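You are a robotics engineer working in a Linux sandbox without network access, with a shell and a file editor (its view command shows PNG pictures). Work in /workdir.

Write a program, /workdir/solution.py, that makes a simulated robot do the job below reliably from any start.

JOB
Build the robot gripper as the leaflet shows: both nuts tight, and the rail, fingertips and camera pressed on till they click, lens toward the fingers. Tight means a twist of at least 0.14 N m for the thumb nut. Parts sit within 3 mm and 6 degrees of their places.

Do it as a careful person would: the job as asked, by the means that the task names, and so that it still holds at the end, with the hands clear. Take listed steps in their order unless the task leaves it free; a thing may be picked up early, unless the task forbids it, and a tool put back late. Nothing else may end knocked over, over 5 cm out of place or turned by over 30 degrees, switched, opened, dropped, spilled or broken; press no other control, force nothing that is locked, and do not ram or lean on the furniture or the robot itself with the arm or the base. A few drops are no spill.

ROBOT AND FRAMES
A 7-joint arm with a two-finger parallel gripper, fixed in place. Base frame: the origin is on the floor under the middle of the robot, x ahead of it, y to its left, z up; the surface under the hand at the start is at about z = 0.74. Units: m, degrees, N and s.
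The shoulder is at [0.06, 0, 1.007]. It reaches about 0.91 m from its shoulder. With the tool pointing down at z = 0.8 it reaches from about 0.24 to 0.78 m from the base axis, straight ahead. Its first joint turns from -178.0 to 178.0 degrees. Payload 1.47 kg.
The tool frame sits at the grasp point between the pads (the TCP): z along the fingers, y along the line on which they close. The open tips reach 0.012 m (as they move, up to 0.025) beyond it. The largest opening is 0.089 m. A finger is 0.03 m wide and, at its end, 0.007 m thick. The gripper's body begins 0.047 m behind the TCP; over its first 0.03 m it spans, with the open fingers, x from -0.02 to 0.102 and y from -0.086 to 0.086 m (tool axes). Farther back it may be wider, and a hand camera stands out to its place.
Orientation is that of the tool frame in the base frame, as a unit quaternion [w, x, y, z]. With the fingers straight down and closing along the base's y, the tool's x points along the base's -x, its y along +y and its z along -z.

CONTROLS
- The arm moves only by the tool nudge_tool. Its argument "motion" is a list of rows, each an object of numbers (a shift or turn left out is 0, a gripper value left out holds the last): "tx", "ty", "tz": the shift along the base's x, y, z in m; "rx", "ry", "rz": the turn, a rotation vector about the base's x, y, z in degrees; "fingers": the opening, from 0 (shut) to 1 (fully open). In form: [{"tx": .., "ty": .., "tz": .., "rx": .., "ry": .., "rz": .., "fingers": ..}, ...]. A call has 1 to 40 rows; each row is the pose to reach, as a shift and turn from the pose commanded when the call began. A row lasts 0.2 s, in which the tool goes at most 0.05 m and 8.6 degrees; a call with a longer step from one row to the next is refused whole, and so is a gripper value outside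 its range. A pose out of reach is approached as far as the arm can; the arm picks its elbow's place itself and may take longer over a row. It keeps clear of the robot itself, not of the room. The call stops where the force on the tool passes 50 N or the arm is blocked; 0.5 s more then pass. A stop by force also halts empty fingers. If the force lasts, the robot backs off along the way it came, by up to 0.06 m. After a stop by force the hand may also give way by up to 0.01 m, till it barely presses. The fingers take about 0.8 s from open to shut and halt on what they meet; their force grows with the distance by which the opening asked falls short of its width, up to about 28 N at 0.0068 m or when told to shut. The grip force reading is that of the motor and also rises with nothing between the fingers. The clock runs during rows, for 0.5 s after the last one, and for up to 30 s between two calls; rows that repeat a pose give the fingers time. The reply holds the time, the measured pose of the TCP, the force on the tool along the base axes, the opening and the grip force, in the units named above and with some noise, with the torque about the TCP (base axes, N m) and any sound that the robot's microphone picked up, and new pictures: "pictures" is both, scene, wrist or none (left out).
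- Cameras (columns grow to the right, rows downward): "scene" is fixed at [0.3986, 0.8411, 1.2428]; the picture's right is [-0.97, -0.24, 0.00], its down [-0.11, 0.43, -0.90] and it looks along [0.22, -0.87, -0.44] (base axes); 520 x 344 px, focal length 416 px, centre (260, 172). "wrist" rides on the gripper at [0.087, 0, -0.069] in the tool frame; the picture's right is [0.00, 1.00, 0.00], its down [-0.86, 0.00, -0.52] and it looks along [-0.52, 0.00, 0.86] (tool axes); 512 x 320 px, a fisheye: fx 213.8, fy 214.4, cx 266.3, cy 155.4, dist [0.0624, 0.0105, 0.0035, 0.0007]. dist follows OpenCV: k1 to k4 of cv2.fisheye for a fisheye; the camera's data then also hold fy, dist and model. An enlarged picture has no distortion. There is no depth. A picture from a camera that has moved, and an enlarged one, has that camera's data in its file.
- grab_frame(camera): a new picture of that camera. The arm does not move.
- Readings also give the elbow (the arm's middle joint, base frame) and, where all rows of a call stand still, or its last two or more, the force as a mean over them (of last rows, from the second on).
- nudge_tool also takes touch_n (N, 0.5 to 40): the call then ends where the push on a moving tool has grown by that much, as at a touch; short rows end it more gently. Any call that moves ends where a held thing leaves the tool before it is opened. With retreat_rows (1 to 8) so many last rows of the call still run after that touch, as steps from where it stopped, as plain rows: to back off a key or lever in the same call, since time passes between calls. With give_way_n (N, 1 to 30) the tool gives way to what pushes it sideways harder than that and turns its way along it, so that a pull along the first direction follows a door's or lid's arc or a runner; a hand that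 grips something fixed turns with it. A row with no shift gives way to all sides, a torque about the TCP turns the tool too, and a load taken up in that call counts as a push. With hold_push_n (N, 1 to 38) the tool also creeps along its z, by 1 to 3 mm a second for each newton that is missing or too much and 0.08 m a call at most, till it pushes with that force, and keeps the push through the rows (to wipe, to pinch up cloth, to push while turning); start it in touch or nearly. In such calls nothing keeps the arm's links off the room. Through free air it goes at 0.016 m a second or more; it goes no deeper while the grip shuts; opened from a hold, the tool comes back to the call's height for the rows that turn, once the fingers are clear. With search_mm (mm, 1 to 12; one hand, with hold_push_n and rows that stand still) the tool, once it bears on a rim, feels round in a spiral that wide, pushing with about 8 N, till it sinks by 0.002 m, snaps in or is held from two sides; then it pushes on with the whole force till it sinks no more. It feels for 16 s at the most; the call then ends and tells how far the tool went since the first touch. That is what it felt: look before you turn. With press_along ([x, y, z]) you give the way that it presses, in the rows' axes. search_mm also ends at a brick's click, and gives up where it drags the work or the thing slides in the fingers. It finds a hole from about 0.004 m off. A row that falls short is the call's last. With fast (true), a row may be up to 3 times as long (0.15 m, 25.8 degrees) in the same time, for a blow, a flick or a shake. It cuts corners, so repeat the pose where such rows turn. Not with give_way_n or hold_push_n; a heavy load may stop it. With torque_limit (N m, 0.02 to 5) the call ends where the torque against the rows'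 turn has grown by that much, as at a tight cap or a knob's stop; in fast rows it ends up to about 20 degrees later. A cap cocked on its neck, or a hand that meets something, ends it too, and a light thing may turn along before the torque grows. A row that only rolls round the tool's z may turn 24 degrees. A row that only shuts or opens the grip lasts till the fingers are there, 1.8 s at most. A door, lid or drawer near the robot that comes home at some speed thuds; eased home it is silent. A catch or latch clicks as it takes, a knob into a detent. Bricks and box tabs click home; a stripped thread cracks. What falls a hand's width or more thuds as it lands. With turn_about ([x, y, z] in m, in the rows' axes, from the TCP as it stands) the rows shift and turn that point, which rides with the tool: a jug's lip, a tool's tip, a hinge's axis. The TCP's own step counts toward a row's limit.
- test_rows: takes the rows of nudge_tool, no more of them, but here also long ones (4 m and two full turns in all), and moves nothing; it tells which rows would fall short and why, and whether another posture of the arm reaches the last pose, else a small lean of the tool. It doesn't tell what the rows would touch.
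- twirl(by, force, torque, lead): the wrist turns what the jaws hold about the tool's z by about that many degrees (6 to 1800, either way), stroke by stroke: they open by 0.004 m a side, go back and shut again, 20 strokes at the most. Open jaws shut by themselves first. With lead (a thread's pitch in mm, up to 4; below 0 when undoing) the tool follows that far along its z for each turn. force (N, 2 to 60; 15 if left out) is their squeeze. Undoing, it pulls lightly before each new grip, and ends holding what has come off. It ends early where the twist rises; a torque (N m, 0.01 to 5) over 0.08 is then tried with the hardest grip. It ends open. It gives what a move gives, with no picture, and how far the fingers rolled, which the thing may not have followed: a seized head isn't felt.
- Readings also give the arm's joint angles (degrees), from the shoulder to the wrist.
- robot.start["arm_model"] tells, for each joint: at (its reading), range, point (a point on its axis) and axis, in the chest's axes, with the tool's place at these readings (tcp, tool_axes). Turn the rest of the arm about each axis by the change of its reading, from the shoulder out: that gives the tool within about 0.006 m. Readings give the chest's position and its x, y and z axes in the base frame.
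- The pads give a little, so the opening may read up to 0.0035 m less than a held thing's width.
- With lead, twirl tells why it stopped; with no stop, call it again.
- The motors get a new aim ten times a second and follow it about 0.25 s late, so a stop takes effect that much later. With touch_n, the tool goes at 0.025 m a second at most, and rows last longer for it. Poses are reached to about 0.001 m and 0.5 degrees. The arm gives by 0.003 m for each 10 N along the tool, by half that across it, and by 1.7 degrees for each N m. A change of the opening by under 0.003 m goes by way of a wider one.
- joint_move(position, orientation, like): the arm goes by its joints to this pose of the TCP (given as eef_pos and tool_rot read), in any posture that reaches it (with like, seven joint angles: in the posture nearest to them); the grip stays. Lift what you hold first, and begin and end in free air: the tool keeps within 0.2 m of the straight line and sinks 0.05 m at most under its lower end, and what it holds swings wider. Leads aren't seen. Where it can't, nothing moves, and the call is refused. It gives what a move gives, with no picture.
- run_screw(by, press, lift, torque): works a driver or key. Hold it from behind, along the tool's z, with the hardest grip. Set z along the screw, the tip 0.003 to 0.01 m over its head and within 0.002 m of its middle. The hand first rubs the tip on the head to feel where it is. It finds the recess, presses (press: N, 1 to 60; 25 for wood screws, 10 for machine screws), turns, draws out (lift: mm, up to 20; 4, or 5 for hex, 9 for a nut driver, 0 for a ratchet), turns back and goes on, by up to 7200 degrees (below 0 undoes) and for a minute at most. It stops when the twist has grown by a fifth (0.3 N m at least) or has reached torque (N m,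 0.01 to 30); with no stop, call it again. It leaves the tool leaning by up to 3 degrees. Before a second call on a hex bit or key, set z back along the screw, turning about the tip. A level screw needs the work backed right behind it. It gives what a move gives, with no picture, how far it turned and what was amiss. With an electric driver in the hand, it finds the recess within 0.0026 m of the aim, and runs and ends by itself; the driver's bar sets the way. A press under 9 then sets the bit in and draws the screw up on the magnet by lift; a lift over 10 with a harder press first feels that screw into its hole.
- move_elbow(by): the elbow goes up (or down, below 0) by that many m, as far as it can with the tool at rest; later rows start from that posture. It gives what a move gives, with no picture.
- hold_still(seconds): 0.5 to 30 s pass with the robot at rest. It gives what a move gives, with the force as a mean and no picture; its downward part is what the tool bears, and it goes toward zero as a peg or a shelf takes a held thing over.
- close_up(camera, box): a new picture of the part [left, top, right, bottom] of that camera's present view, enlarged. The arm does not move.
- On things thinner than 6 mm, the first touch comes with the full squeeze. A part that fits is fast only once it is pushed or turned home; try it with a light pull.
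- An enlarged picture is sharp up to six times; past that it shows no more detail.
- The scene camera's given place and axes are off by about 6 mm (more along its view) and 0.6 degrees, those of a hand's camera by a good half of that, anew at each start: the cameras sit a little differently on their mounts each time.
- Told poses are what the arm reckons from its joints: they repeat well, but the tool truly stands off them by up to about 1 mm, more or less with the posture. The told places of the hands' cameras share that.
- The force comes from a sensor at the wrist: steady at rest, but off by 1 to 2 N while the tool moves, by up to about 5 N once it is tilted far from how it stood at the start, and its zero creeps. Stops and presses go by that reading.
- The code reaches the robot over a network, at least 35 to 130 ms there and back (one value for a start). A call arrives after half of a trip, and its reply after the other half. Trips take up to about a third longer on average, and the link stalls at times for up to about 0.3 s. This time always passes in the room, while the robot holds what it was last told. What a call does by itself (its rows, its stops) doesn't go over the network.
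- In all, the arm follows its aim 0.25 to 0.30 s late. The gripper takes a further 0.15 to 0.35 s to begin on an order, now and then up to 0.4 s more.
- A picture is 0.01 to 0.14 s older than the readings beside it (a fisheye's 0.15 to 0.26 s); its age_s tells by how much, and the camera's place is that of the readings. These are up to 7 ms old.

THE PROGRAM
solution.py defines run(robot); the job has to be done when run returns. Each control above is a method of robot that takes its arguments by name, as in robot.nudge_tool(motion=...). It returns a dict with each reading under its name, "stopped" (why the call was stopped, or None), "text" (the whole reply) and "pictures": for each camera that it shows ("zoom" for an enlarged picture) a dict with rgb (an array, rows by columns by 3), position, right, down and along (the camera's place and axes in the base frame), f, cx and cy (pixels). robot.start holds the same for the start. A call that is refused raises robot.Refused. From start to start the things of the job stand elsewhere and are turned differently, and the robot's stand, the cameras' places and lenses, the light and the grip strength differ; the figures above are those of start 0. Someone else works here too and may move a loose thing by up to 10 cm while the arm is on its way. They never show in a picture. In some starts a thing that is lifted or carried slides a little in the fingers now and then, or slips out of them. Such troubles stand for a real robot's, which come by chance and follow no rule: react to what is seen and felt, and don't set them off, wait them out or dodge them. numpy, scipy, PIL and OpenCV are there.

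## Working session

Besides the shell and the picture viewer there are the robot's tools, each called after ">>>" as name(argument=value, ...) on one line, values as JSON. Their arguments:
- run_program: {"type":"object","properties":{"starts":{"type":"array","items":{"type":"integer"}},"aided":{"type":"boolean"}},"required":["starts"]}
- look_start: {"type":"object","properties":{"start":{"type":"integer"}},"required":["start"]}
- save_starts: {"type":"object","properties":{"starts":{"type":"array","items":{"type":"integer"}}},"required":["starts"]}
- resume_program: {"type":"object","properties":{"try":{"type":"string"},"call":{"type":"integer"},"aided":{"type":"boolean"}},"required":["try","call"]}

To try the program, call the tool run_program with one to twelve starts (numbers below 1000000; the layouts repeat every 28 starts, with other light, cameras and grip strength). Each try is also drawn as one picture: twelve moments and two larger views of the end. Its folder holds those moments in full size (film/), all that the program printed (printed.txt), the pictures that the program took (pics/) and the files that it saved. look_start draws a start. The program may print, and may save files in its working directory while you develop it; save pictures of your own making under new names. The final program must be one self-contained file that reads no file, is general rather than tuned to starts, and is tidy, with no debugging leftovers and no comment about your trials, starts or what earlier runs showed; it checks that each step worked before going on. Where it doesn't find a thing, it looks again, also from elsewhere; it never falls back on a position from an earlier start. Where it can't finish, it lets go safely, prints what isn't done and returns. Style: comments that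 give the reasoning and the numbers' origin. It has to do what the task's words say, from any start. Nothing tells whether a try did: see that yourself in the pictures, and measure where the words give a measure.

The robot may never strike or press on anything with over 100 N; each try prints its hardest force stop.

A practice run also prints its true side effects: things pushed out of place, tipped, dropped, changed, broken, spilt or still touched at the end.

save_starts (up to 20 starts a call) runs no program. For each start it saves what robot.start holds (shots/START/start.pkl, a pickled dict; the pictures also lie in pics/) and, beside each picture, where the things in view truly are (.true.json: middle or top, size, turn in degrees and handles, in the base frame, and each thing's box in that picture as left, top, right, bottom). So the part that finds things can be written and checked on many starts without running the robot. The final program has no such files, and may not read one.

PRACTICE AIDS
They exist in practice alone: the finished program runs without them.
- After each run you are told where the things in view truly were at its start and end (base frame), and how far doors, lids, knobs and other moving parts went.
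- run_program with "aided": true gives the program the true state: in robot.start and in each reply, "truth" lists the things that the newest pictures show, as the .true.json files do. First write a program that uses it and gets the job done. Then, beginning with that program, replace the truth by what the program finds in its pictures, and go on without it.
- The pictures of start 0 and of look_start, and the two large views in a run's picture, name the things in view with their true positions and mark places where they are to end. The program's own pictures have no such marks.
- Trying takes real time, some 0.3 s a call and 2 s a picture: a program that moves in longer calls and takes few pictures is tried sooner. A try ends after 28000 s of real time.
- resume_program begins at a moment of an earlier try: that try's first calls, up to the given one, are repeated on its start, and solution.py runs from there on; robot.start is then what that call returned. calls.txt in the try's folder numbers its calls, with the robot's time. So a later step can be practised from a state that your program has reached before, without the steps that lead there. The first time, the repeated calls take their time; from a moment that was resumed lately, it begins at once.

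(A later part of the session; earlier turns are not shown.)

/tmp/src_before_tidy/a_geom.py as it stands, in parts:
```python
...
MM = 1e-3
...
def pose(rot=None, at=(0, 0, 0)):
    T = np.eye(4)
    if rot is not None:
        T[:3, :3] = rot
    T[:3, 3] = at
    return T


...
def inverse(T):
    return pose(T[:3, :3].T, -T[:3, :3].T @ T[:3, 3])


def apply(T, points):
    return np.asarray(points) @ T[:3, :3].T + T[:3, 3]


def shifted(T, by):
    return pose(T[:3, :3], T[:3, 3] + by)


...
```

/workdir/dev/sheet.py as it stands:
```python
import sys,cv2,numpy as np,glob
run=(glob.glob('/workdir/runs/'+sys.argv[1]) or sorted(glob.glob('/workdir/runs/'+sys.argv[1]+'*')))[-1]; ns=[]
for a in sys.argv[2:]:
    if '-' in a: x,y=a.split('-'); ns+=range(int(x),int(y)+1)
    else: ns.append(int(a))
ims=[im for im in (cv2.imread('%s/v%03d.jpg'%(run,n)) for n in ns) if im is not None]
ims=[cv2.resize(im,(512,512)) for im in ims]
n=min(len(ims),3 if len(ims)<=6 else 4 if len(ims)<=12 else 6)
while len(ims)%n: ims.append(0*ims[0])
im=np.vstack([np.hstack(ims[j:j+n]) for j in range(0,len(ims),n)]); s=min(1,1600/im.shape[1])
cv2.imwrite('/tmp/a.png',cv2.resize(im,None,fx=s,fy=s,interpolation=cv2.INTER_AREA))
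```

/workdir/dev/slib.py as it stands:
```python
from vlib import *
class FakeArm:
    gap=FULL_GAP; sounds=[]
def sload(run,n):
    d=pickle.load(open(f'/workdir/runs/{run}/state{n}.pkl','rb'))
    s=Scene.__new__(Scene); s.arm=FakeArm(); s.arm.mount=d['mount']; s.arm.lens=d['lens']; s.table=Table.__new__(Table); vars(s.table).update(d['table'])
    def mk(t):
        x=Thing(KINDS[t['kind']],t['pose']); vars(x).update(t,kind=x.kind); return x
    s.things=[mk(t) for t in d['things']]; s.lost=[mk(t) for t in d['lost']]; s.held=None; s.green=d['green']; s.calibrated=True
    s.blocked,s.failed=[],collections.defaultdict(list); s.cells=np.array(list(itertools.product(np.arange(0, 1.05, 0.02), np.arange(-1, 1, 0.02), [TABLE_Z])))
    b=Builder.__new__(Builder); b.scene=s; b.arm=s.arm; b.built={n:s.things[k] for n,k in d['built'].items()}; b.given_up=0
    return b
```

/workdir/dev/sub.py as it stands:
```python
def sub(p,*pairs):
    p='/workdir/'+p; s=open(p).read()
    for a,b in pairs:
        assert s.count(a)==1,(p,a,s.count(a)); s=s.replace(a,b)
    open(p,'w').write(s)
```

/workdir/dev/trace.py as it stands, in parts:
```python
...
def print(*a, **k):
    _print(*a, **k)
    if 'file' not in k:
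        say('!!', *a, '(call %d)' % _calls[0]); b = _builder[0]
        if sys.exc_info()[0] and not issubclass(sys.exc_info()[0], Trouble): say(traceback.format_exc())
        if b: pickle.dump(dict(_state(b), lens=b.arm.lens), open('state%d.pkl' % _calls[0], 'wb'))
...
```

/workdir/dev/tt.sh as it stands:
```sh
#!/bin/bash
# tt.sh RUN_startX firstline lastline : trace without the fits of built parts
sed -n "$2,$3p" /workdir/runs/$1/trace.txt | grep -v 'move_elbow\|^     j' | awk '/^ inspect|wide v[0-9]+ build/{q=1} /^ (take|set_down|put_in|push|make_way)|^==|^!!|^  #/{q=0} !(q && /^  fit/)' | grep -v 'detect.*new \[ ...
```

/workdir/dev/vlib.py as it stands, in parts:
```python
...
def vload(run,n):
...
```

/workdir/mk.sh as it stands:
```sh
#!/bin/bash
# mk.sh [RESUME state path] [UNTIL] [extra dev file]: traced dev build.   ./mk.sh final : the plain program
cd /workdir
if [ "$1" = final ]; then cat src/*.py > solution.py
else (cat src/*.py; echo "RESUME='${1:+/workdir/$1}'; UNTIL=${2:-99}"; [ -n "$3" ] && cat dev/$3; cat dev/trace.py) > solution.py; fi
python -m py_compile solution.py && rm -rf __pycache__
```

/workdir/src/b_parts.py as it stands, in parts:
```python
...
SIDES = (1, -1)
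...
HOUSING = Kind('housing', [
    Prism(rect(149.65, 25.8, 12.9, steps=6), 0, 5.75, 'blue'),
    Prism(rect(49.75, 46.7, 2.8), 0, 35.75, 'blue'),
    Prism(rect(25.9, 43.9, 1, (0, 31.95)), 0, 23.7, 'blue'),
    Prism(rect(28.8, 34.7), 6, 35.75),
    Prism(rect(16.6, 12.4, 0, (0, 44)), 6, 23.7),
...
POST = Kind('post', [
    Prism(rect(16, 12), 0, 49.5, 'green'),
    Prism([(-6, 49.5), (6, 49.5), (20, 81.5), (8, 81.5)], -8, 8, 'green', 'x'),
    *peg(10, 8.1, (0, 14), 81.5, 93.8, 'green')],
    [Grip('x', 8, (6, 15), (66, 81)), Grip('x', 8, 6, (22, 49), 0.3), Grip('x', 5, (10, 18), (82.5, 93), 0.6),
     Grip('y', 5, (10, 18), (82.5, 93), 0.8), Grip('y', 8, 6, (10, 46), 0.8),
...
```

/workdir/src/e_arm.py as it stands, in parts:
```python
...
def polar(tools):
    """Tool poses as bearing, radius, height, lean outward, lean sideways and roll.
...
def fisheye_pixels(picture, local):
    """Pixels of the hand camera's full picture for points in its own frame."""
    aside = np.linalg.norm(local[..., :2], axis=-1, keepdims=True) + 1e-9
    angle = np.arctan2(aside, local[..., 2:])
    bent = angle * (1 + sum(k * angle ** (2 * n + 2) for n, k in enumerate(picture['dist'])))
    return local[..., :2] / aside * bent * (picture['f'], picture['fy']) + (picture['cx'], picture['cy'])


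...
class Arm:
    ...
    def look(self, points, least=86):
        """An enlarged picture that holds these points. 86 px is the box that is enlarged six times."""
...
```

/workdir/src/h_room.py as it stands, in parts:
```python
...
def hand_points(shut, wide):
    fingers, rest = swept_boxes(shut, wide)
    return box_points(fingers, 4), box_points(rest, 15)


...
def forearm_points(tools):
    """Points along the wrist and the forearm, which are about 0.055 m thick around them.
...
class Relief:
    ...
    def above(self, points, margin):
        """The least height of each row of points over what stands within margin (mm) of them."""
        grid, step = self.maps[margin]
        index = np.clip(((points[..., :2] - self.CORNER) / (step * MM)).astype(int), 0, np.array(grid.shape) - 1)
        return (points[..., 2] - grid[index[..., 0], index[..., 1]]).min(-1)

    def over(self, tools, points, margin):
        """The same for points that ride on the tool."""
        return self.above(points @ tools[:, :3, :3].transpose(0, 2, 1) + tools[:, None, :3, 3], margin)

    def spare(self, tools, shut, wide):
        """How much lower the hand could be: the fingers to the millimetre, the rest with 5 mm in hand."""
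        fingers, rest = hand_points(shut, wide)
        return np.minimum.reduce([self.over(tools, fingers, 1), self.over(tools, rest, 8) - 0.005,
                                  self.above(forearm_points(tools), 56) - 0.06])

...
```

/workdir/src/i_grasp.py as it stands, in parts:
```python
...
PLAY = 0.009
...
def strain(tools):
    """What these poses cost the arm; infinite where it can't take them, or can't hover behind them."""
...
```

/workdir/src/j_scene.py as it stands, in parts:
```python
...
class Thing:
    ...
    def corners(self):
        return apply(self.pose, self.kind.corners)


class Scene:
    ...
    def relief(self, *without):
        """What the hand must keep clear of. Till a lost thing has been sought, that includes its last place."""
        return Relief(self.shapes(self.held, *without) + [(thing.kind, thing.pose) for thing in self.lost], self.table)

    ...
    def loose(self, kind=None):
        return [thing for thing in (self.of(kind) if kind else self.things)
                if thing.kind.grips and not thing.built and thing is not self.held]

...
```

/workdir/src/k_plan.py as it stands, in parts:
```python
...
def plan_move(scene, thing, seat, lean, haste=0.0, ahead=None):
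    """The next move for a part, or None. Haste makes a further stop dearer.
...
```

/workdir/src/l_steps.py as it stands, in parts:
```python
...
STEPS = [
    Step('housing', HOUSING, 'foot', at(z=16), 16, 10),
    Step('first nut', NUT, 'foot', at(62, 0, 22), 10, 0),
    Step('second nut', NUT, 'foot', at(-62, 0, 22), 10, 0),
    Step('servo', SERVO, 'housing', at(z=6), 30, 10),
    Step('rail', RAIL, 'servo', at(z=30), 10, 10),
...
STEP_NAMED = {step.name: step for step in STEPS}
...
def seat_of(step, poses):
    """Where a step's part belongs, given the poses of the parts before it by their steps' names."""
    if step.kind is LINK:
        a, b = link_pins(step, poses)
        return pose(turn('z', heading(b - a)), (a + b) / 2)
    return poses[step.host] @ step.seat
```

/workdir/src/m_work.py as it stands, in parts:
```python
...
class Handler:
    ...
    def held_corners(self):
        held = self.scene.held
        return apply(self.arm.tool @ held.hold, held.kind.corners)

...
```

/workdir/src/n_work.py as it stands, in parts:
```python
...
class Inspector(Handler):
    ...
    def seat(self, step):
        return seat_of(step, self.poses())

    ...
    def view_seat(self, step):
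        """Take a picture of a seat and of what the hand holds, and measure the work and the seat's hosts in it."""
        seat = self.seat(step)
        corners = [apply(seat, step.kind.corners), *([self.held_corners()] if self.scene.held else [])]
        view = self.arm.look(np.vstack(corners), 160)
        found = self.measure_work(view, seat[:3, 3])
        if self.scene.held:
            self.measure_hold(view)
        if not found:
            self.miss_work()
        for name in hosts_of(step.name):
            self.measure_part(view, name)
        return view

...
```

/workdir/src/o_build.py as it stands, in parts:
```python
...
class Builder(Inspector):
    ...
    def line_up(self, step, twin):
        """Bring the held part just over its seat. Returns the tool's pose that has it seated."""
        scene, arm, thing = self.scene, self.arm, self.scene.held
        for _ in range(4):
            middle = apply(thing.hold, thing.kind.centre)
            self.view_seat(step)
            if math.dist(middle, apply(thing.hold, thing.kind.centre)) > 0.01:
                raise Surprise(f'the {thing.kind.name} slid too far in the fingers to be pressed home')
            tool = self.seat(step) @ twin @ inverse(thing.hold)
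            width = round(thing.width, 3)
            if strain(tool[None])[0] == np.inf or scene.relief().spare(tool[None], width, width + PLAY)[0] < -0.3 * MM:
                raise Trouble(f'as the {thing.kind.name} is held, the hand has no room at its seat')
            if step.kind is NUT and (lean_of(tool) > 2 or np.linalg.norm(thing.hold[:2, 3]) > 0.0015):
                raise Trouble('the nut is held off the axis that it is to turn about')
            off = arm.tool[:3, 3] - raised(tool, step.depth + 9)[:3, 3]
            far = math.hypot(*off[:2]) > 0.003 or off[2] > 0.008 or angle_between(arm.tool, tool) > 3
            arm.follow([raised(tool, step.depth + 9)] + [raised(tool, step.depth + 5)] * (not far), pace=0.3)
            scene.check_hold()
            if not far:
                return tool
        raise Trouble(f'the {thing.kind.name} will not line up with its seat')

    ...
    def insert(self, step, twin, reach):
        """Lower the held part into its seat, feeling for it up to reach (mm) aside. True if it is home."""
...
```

```bash
cd /workdir && python dev/sheet.py 023_start104 11-14 19-24; W=170 dev/tt.sh 023_start104 12 25; W=170 dev/tt.sh 023_start104 76 130
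```

```text
 #18 t39 12r d[230.3 129.1 -133.9] f0.63 -> went[230.7 129.4 -133.6] z843.9 F[-0.4 -0.1 -0.1] gap56.1
 wide v10 housing: share 0.97 n416 d[0.4 -0.7 0] r[0 0 0.1]
 #20 t43 14r d[0.3 0.7 -55] touch_n=4 -> went[0.6 0.3 -55.4] z788.5 F[-0.1 -0.1 0.3] gap56.1
 #21 t45 1r d[0 0 0] f0.00 -> went[-0.4 -0.1 -0.1] z788.4 F[0.1 -0.2 0.2] gap46.8
 put_in housing 
 #22 t50 25r d[-175.9 -218.2 58.7] -> went[-176 -217.9 59] z847.4 F[0 0.2 -0.7] gap46.8
 wide v11 foot: share 0.97 n86 d[0.7 1 -0.7] r[0 0 0.1]
 fit v11 housing: share 0.95 n320 d[0.7 0 -0.2] r[-0.1 -0.3 -0.1]
 wide v11 housing: share 0.95 n320 d[0.8 0.1 -0.4] r[-0.1 -0.2 0]
 fit v11 foot: share 0.97 n86 d[0 0 -0] r[0 0 0]
 #24 t52 2r d[1 -1.2 -18.2] -> went[0.7 -1.4 -17.8] z829.6 F[0.3 0.1 -0.5] gap46.8
 wide v12 foot: share 0.90 n69 d[3.4 0.1 -0.3] r[0 0 0]
 fit v12 housing: share 0.94 n322 d[0.1 0 0.1] r[0 0.1 0.1]
 wide v12 housing: share 0.95 n323 d[0 0 0.1] r[0.1 0 0.1]
 put_aside 
 set_down 
 #53 t128 16r d[-109.4 425 11.2] -> went[-108.9 425.4 11.6] z839.1 F[0.3 0.2 -1.1] gap46.8
 fit v20 housing: share 0.94 n322 d[-0.3 0 0.3] r[0.2 0 0.1]
 wide v20 housing: share 0.94 n322 d[-0.4 0 0.5] r[0.2 -0.1 0.1]
 #55 t134 25r d[0.1 0.1 -48.6] touch_n=3 -> went[-0.2 -0.6 -49.1] z790.0 F[-0.1 -0.2 -0.8] gap46.8
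 #56 t136 30r d[0.1 0.1 -17.8] touch_n=2 -> went[0.4 0.7 -2.8] z787.2 F[0 0.4 0.1] gap46.8 STOP row 9: touch
 #57 t138 1r d[0 0 0] f0.63 -> went[-0.1 -0.1 0] z787.2 F[-0.3 -0.1 0.1] gap55.2
 #58 t139 3r d[-0.7 -0.5 35] -> went[-0.6 -0.2 35.4] z822.6 F[-0.4 0.3 -0.5] gap55.2
 inspect foot
 #60 t144 13r d[89.8 -417.5 20.9] f1.00 -> went[89.4 -417.8 20.6] z842.9 F[-0.1 0.3 0.2] gap88.8
 wide v21 foot: share 0.62 n192 d[-8 -0.3 -0.9] r[0 0 -0.2]
 fit v21 foot: share 0.62 n193 d[0 0 -0] r[0 0 -0]
 fit v21 foot: share 0.61 n192 d[0 0 -0] r[0 0 -0]
== housing try 1 (call 61) cpu 15
 take housing cost-0.6 w50 lean0 tcp[0 0 46.55]
 #62 t149 13r d[-88.3 418.4 -1.6] f0.66 -> went[-88.1 418.6 -1] z841.9 F[0 -0.2 -0.1] gap58.8
 wide v22 housing: share 0.98 n439 d[0.4 -0.4 -0] r[0 0 -0.3]
 #64 t152 14r d[-0.5 0 -55.1] touch_n=4 -> went[-0.3 -0.3 -55.7] z786.2 F[-0.2 0.1 -0.1] gap58.8
 #65 t155 1r d[0 0 0] f0.00 -> went[0.2 0 0.7] z786.9 F[-0.3 -0.4 0.8] gap50.0
 put_in housing 
 #66 t158 15r d[119.9 -413 59.3] -> went[119.6 -412.9 59.2] z846.1 F[-0.1 0.1 -1.1] gap50.0
 wide v23 foot: share 0.67 n143 d[-4.3 -0.3 0.3] r[0 0 -0.2]
 fit v23 foot: share 0.68 n143 d[-0.1 0 -0] r[0 0 -0]
 fit v23 housing: share 0.97 n399 d[1.3 0 0.2] r[-0.1 0 -0.3]
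 wide v23 housing: share 0.98 n403 d[1.1 0 0.5] r[-0.1 0.1 -0.3]
 fit v23 foot: share 0.70 n155 d[0 0 -0] r[0 0 -0]
 #68 t160 2r d[-1.3 4.7 -17.9] -> went[-1.2 5 -18.5] z827.6 F[0 -0.1 -1] gap50.0
 wide v24 foot: share 0.92 n159 d[-0.3 0 -0.5] r[0 0 0]
 fit v24 housing: share 0.96 n398 d[0.2 0 -0.2] r[0 0.1 0]
 wide v24 housing: share 0.98 n403 d[0.4 0 -0.5] r[0 0.1 0]
 fit v24 foot: share 0.92 n161 d[0 0 -0] r[0 0 0]
 #70 t161 1r d[0.2 0.3 -4.1] -> went[-0.2 -0.3 -3.8] z823.8 F[0 0.4 -0.7] gap50.0
 #71 t165 20r d[0.1 0.1 -25] touch_n=4 -> went[0.5 0.6 -20.9] z802.9 F[0 0.2 0.1] gap50.0 STOP row 19: touch
 #72 t167 1r d[0 0 0] f0.66 -> went[0.1 0 0] z802.9 F[0 0.1 -0.3] gap59.2
 #73 t168 3r d[0.2 -0.1 35] -> went[0 -0.8 35.6] z838.5 F[-0.3 0.1 -0.3] gap59.2
 inspect housing
 wide v25 build: share 0.89 n544 d[0 -0.3 -0.8] r[0 0 -0.1]
== first nut try 0 (call 74) cpu 17
 take nut cost0.1 w22 lean0 tcp[0 0 27.67]
 #75 t174 11r d[135.6 327.8 -15.4] f0.35 -> went[135.7 328.2 -16.4] z822.1 F[0.2 0.3 0] gap30.4
 wide v26 nut: share 0.93 n69 d[0.3 -0.4 0] r[0 0 0]
 #77 t178 14r d[0.4 0.4 -54.9] touch_n=4 -> went[0.3 0.6 -54.9] z767.2 F[0 0.1 -0.2] gap30.4
 #78 t179 1r d[0 0 0] f0.00 -> went[0 0 0.1] z767.3 F[-0.1 0.1 0.1] gap21.6
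 put_in first nut 
 #79 t183 15r d[-141.3 -390 58.8] -> went[-141.3 -390.1 59.2] z826.5 F[0.5 0.5 -0.7] gap21.6
 wide v27 build: share 0.93 n207 d[-0.6 0.2 -0.5] r[0 0 0.3]
 wide v27 nut: share 0.96 n68 d[0.1 0 0.1] r[0.2 0 0]
 #81 t184 2r d[0.1 0.5 -18.1] -> went[-0.4 0.2 -18.2] z808.3 F[-0.1 -0.1 -0.3] gap21.6
 wide v28 build: share 0.94 n174 d[0.7 -0.5 -0.4] r[0 0 -0.2]
```

View /tmp/a.png

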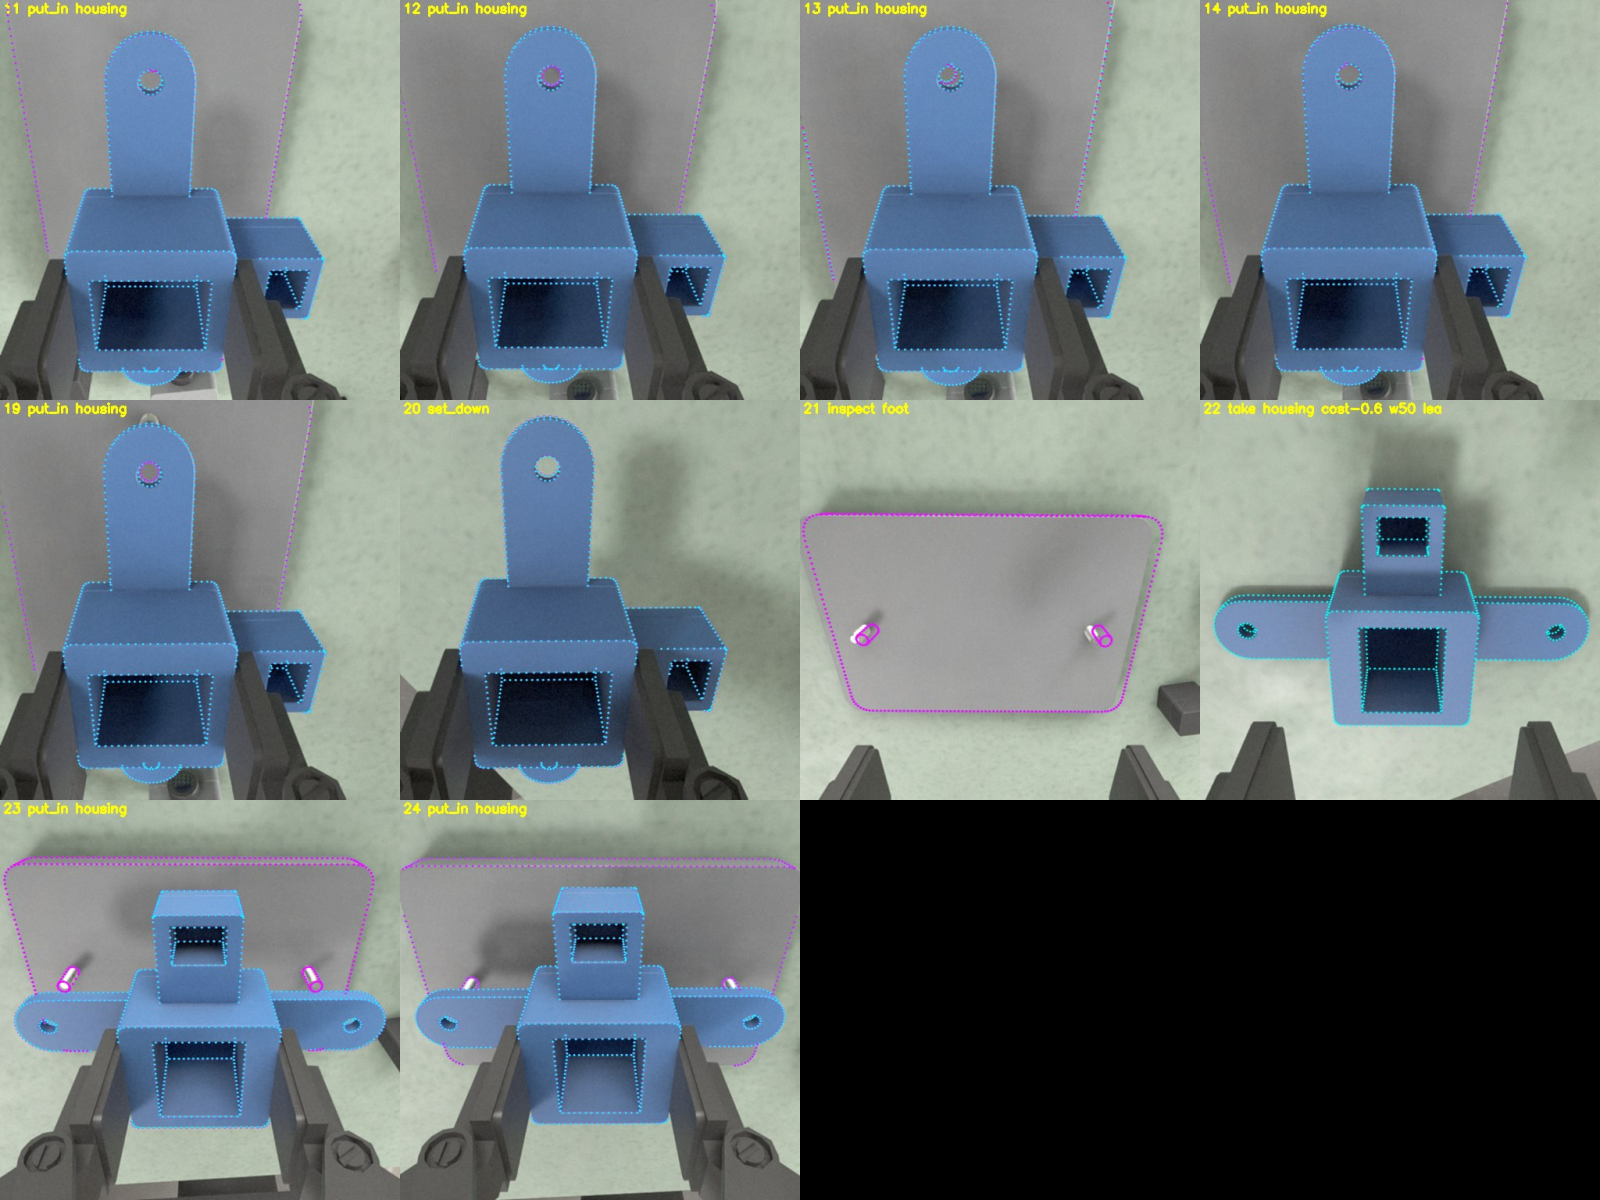

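```bash
cd /workdir/dev && cat > /tmp/t3.py <<'E'
import sys; sys.path.insert(0,'/workdir/dev')
from slib import *
b=sload('023_start104',428); s=b.scene
th=s.loose(POST)[0]
step=STEP_NAMED['post']
m=plan_move(s,th,b.seat(step),step.lean,1)
print(m.cost,m.stop)
v=vload('023_start104',135)
print(inverse(v.held.hold)[:3,3]/MM, inverse(m.hold)[:3,3]/MM)
R=s.relief(th)
for hold in (m.hold,v.held.hold):
  for foot in (b.seat(step), seat_of(step,{n:t.pose for n,t in v.built.items()})):
    tool=(foot@m.twin@inverse(hold))[None]
    f,r=hand_points(.016,.016+PLAY)
    print(strain(tool),R.over(tool,f,1)/MM,R.over(tool,r,8)/MM-5,R.above(forearm_points(tool),56)/MM-60, R.over(tool,r,1)/MM, polar(tool).round(2))
E
python /tmp/t3.py; cat ../src/c_view.py | sed -n 95,185p
```

```text
-0.3952981265645449 None
[ 0.01  8.45 90.81] [-0.    9.01 90.49]
[0.14] [46.3] [4.56] [122.79] [19.44] [[-0.65  0.52  0.85  4.97 -0.4  -4.57]]
[0.14] [46.3] [-6.4] [122.79] [19.45] [[-0.69  0.52  0.85  4.97 -0.43 -4.88]]
[0.14] [46.61] [-6.17] [123.22] [19.7] [[-0.64  0.52  0.85  4.88 -0.26 -4.65]]
[0.14] [46.61] [-6.16] [123.22] [19.7] [[-0.68  0.52  0.85  4.88 -0.29 -4.95]]
def match_edges(view, points, tangents, reach):
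    """Look across each projected edge point, up to reach (m) either way, for the picture's edge.

    Returns how far off it lies (m), along which direction in space, and a weight for its clearness.
    """
    pixels = view.project(points)
    along = unit(view.project(points + MM * tangents) - pixels)
    normal = along[:, ::-1] * (1, -1)
    span = max(2.5, reach * view.f / np.median(np.linalg.norm(points - view.eye, axis=1)))
    stride = max(0.5, span / 16)
    offsets = np.arange(-math.ceil(span / stride) - 2, math.ceil(span / stride) + 3) * stride
    image = view.smooth(1.0 if stride < 1.5 else 2.0)
    line = pixels[:, None] + offsets[:, None] * normal[:, None]
    profile = sum(lookup(image, line + k * along[:, None]) for k in (-2, 0, 2)) / 3
    slope = contrast(profile[:, 2:] - profile[:, :-2]) / (2 * min(stride, 1.5))
    left, mid, right = slope[:, :-2], slope[:, 1:-1], slope[:, 2:]
    offsets = offsets[2:-2]
    peak = (mid >= left) & (mid > right)
    merit = peak * mid / (mid + 0.03) * np.exp(-(offsets / span) ** 2)
    rows, best = np.arange(len(points)), merit.argmax(1)
    a, b, c = left[rows, best], mid[rows, best], right[rows, best]
    offset = offsets[best] + stride * np.clip((a - c) / np.minimum(2 * (a - 2 * b + c), -1e-9), -0.5, 0.5)
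    # Grain alone makes slopes of about 0.006 a pixel in full light, and on the log scale steeper ones in the dark.
    grain = np.maximum(0.006, 1.3 * view.grain / np.exp(profile[rows, best + 2].mean(-1)))
    weight = peak[rows, best] * np.clip((b - grain) / (0.014 + grain), 0, 1)
    across = np.c_[normal, -(normal * (pixels - view.middle)).sum(1) / view.f] @ view.camera[:3, :3].T
    depth = (points - view.eye) @ view.camera[:3, 2]
    return offset * depth / view.f / np.linalg.norm(across, axis=1), unit(across), weight


class Fit(collections.namedtuple('Fit', 'motion borne expected')):
    """A motion, and how many edge points the pictures bear out after it, of how many that they should show."""

    @property
    def share(self):
        return self.borne / max(self.expected, 1)

    @property
    def evidence(self):
        return self.borne - 0.5 * self.expected


UNITS = np.repeat([MM, math.radians(1)], 3)
FINE = (2, 1.2, 0.8, 0.5, 0.5)


def fit(views, group, frame, doubt, reaches, others=()):
    """Move a rigid group of (solid, pose) pairs till its edges lie on those of the pictures.

    doubt says how far the group may be off, along (mm) and about (degrees) the axes of frame.
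    reaches (mm) say how far each round looks for the edges. The others may hide some of them.
    """
    about, axes = frame[:3, 3], np.kron(np.eye(2), frame[:3, :3])
    prior = axes @ np.diag((np.array(doubt) * UNITS) ** -2.0) @ axes.T
    motion, total, since = np.eye(4), np.zeros(6), math.inf
    size = max(np.linalg.norm(apply(T, solid.centre) - about) + solid.radius for solid, T in group)
    for reach in np.array(reaches) * MM:
        if since > 2 * MM:
            seen, since = [seen_edges(view, group, motion, others) for view in views], 0
        normal, slope, borne, expected = prior.copy(), -prior @ total, 0, 0
        for view, (points, tangents, worth) in zip(views, seen):
            if len(points) < 4:
                continue
            points = apply(motion, points)
            off, across, weight = match_edges(view, points, tangents @ motion[:3, :3].T, reach)
            pixel = np.linalg.norm(points - view.eye, axis=1) / view.f
            borne += worth @ ((np.abs(off) < np.maximum(0.4 * MM, pixel)) * np.minimum(1, 2 * weight))
            expected += worth.sum()
            # An edge is found to about 0.1 mm, but neighbours err alike, so a picture counts as 60 points.
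            weight = weight / (1 + (off / np.maximum(0.4 * reach, pixel)) ** 2) ** 2
            weight *= min(1, 60 / len(points)) / np.maximum(0.1 * MM, 0.4 * pixel) ** 2
            rows = np.c_[across, np.cross(points - about, across)]
            normal += rows.T @ (rows * weight[:, None])
            slope += rows.T @ (weight * off)
        step = np.linalg.solve(normal, slope)
        motion, total, about = twisted(motion, step, about), total + step, about + step[:3]
        since += np.linalg.norm(step[:3]) + size * np.linalg.norm(step[3:])
    return Fit(motion, borne, expected)


def wide_fit(views, group, frame, doubt, others=()):
    """A fit that may have far to go. Edges that run side by side can trap it, so a poor one starts anew from around."""
    reaches = (max(3, 1.2 * max(doubt[:3])), 3, *FINE)
    best = fit(views, group, frame, doubt, reaches, others)
    for step in np.vstack([np.diag(doubt), -np.diag(doubt)]):
        if best.share < 0.88 and np.abs(step).max() >= 2:
            start = frame @ twisted(np.eye(4), 1.5 * step * UNITS, np.zeros(3)) @ inverse(frame)
            result = fit(views, [(solid, start @ T) for solid, T in group], start @ frame, doubt, reaches, others)
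            if result.share > best.share + 0.04 and result.borne > best.borne:
                best = result._replace(motion=result.motion @ start)
    return best
```

```bash
cd /workdir/dev && python - <<'E'
from sub import sub
sub('src/o_build.py',("""            width = round(thing.width, 3)
            if strain(tool[None])[0] == np.inf or scene.relief().spare(tool[None], width, width + PLAY)[0] < -0.3 * MM:
""","""            # The plan kept a millimetre in hand on all sides, which may now be used up.
            near = np.array([shifted(tool, np.array([x, y, 0.3]) * MM) for x in SIDES for y in SIDES])
            width = round(thing.width, 3)
            if strain(tool[None])[0] == np.inf or scene.relief().spare(near, width, width + PLAY).max() < 0:
"""))
sub('src/n_work.py',("""        corners = [apply(seat, step.kind.corners), *([self.held_corners()] if self.scene.held else [])]
        view = self.arm.look(np.vstack(corners), 160)
""","""        corners = [apply(seat, step.kind.corners), *([self.held_corners()] if self.scene.held else [])]
        if step.kind is HOUSING:
            # The housing may hide the studs, and then only the foot's ends tell where it lies lengthwise.
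            corners.append(apply(seat, [(side * 0.092, 0, 0) for side in SIDES]))
        view = self.arm.look(np.vstack(corners), 160)
"""))
E
grep -n "SIDES =" ../src/*.py; cat > /tmp/t4.py <<'E'
import sys; sys.path.insert(0,'/workdir/dev')
from slib import *
for n in (11,12,24):
    v=vload('023_start104',n); b=sload('023_start104',52)
    seat=v.built['foot'].pose@STEPS[0].seat
    for extra in (0,1):
        pts=[apply(seat,HOUSING.corners),v.held.corners]+[apply(seat, [(side * 0.092, 0, 0) for side in SIDES])]*extra
        px=fisheye_pixels(b.arm.lens, apply(inverse(v.tool @ b.arm.mount), np.vstack(pts)))
        print(n,extra,px.min(0),px.max(0))
E
python /tmp/t4.py
```

```text
../src/b_parts.py:81:SIDES = (1, -1)
11 0 [218.54  57.14] [353.67 246.47]
11 1 [218.54  33.44] [353.67 246.47]
12 0 [218.37  58.56] [354.12 246.65]
12 1 [218.37  32.03] [354.12 246.65]
24 0 [159.89  89.38] [370.23 239.26]
24 1 [156.91  89.38] [374.18 239.26]
```

```bash
cd /workdir && ./mk.sh; awk 'length>120' src/*.py | wc -l
```

```text
0
```

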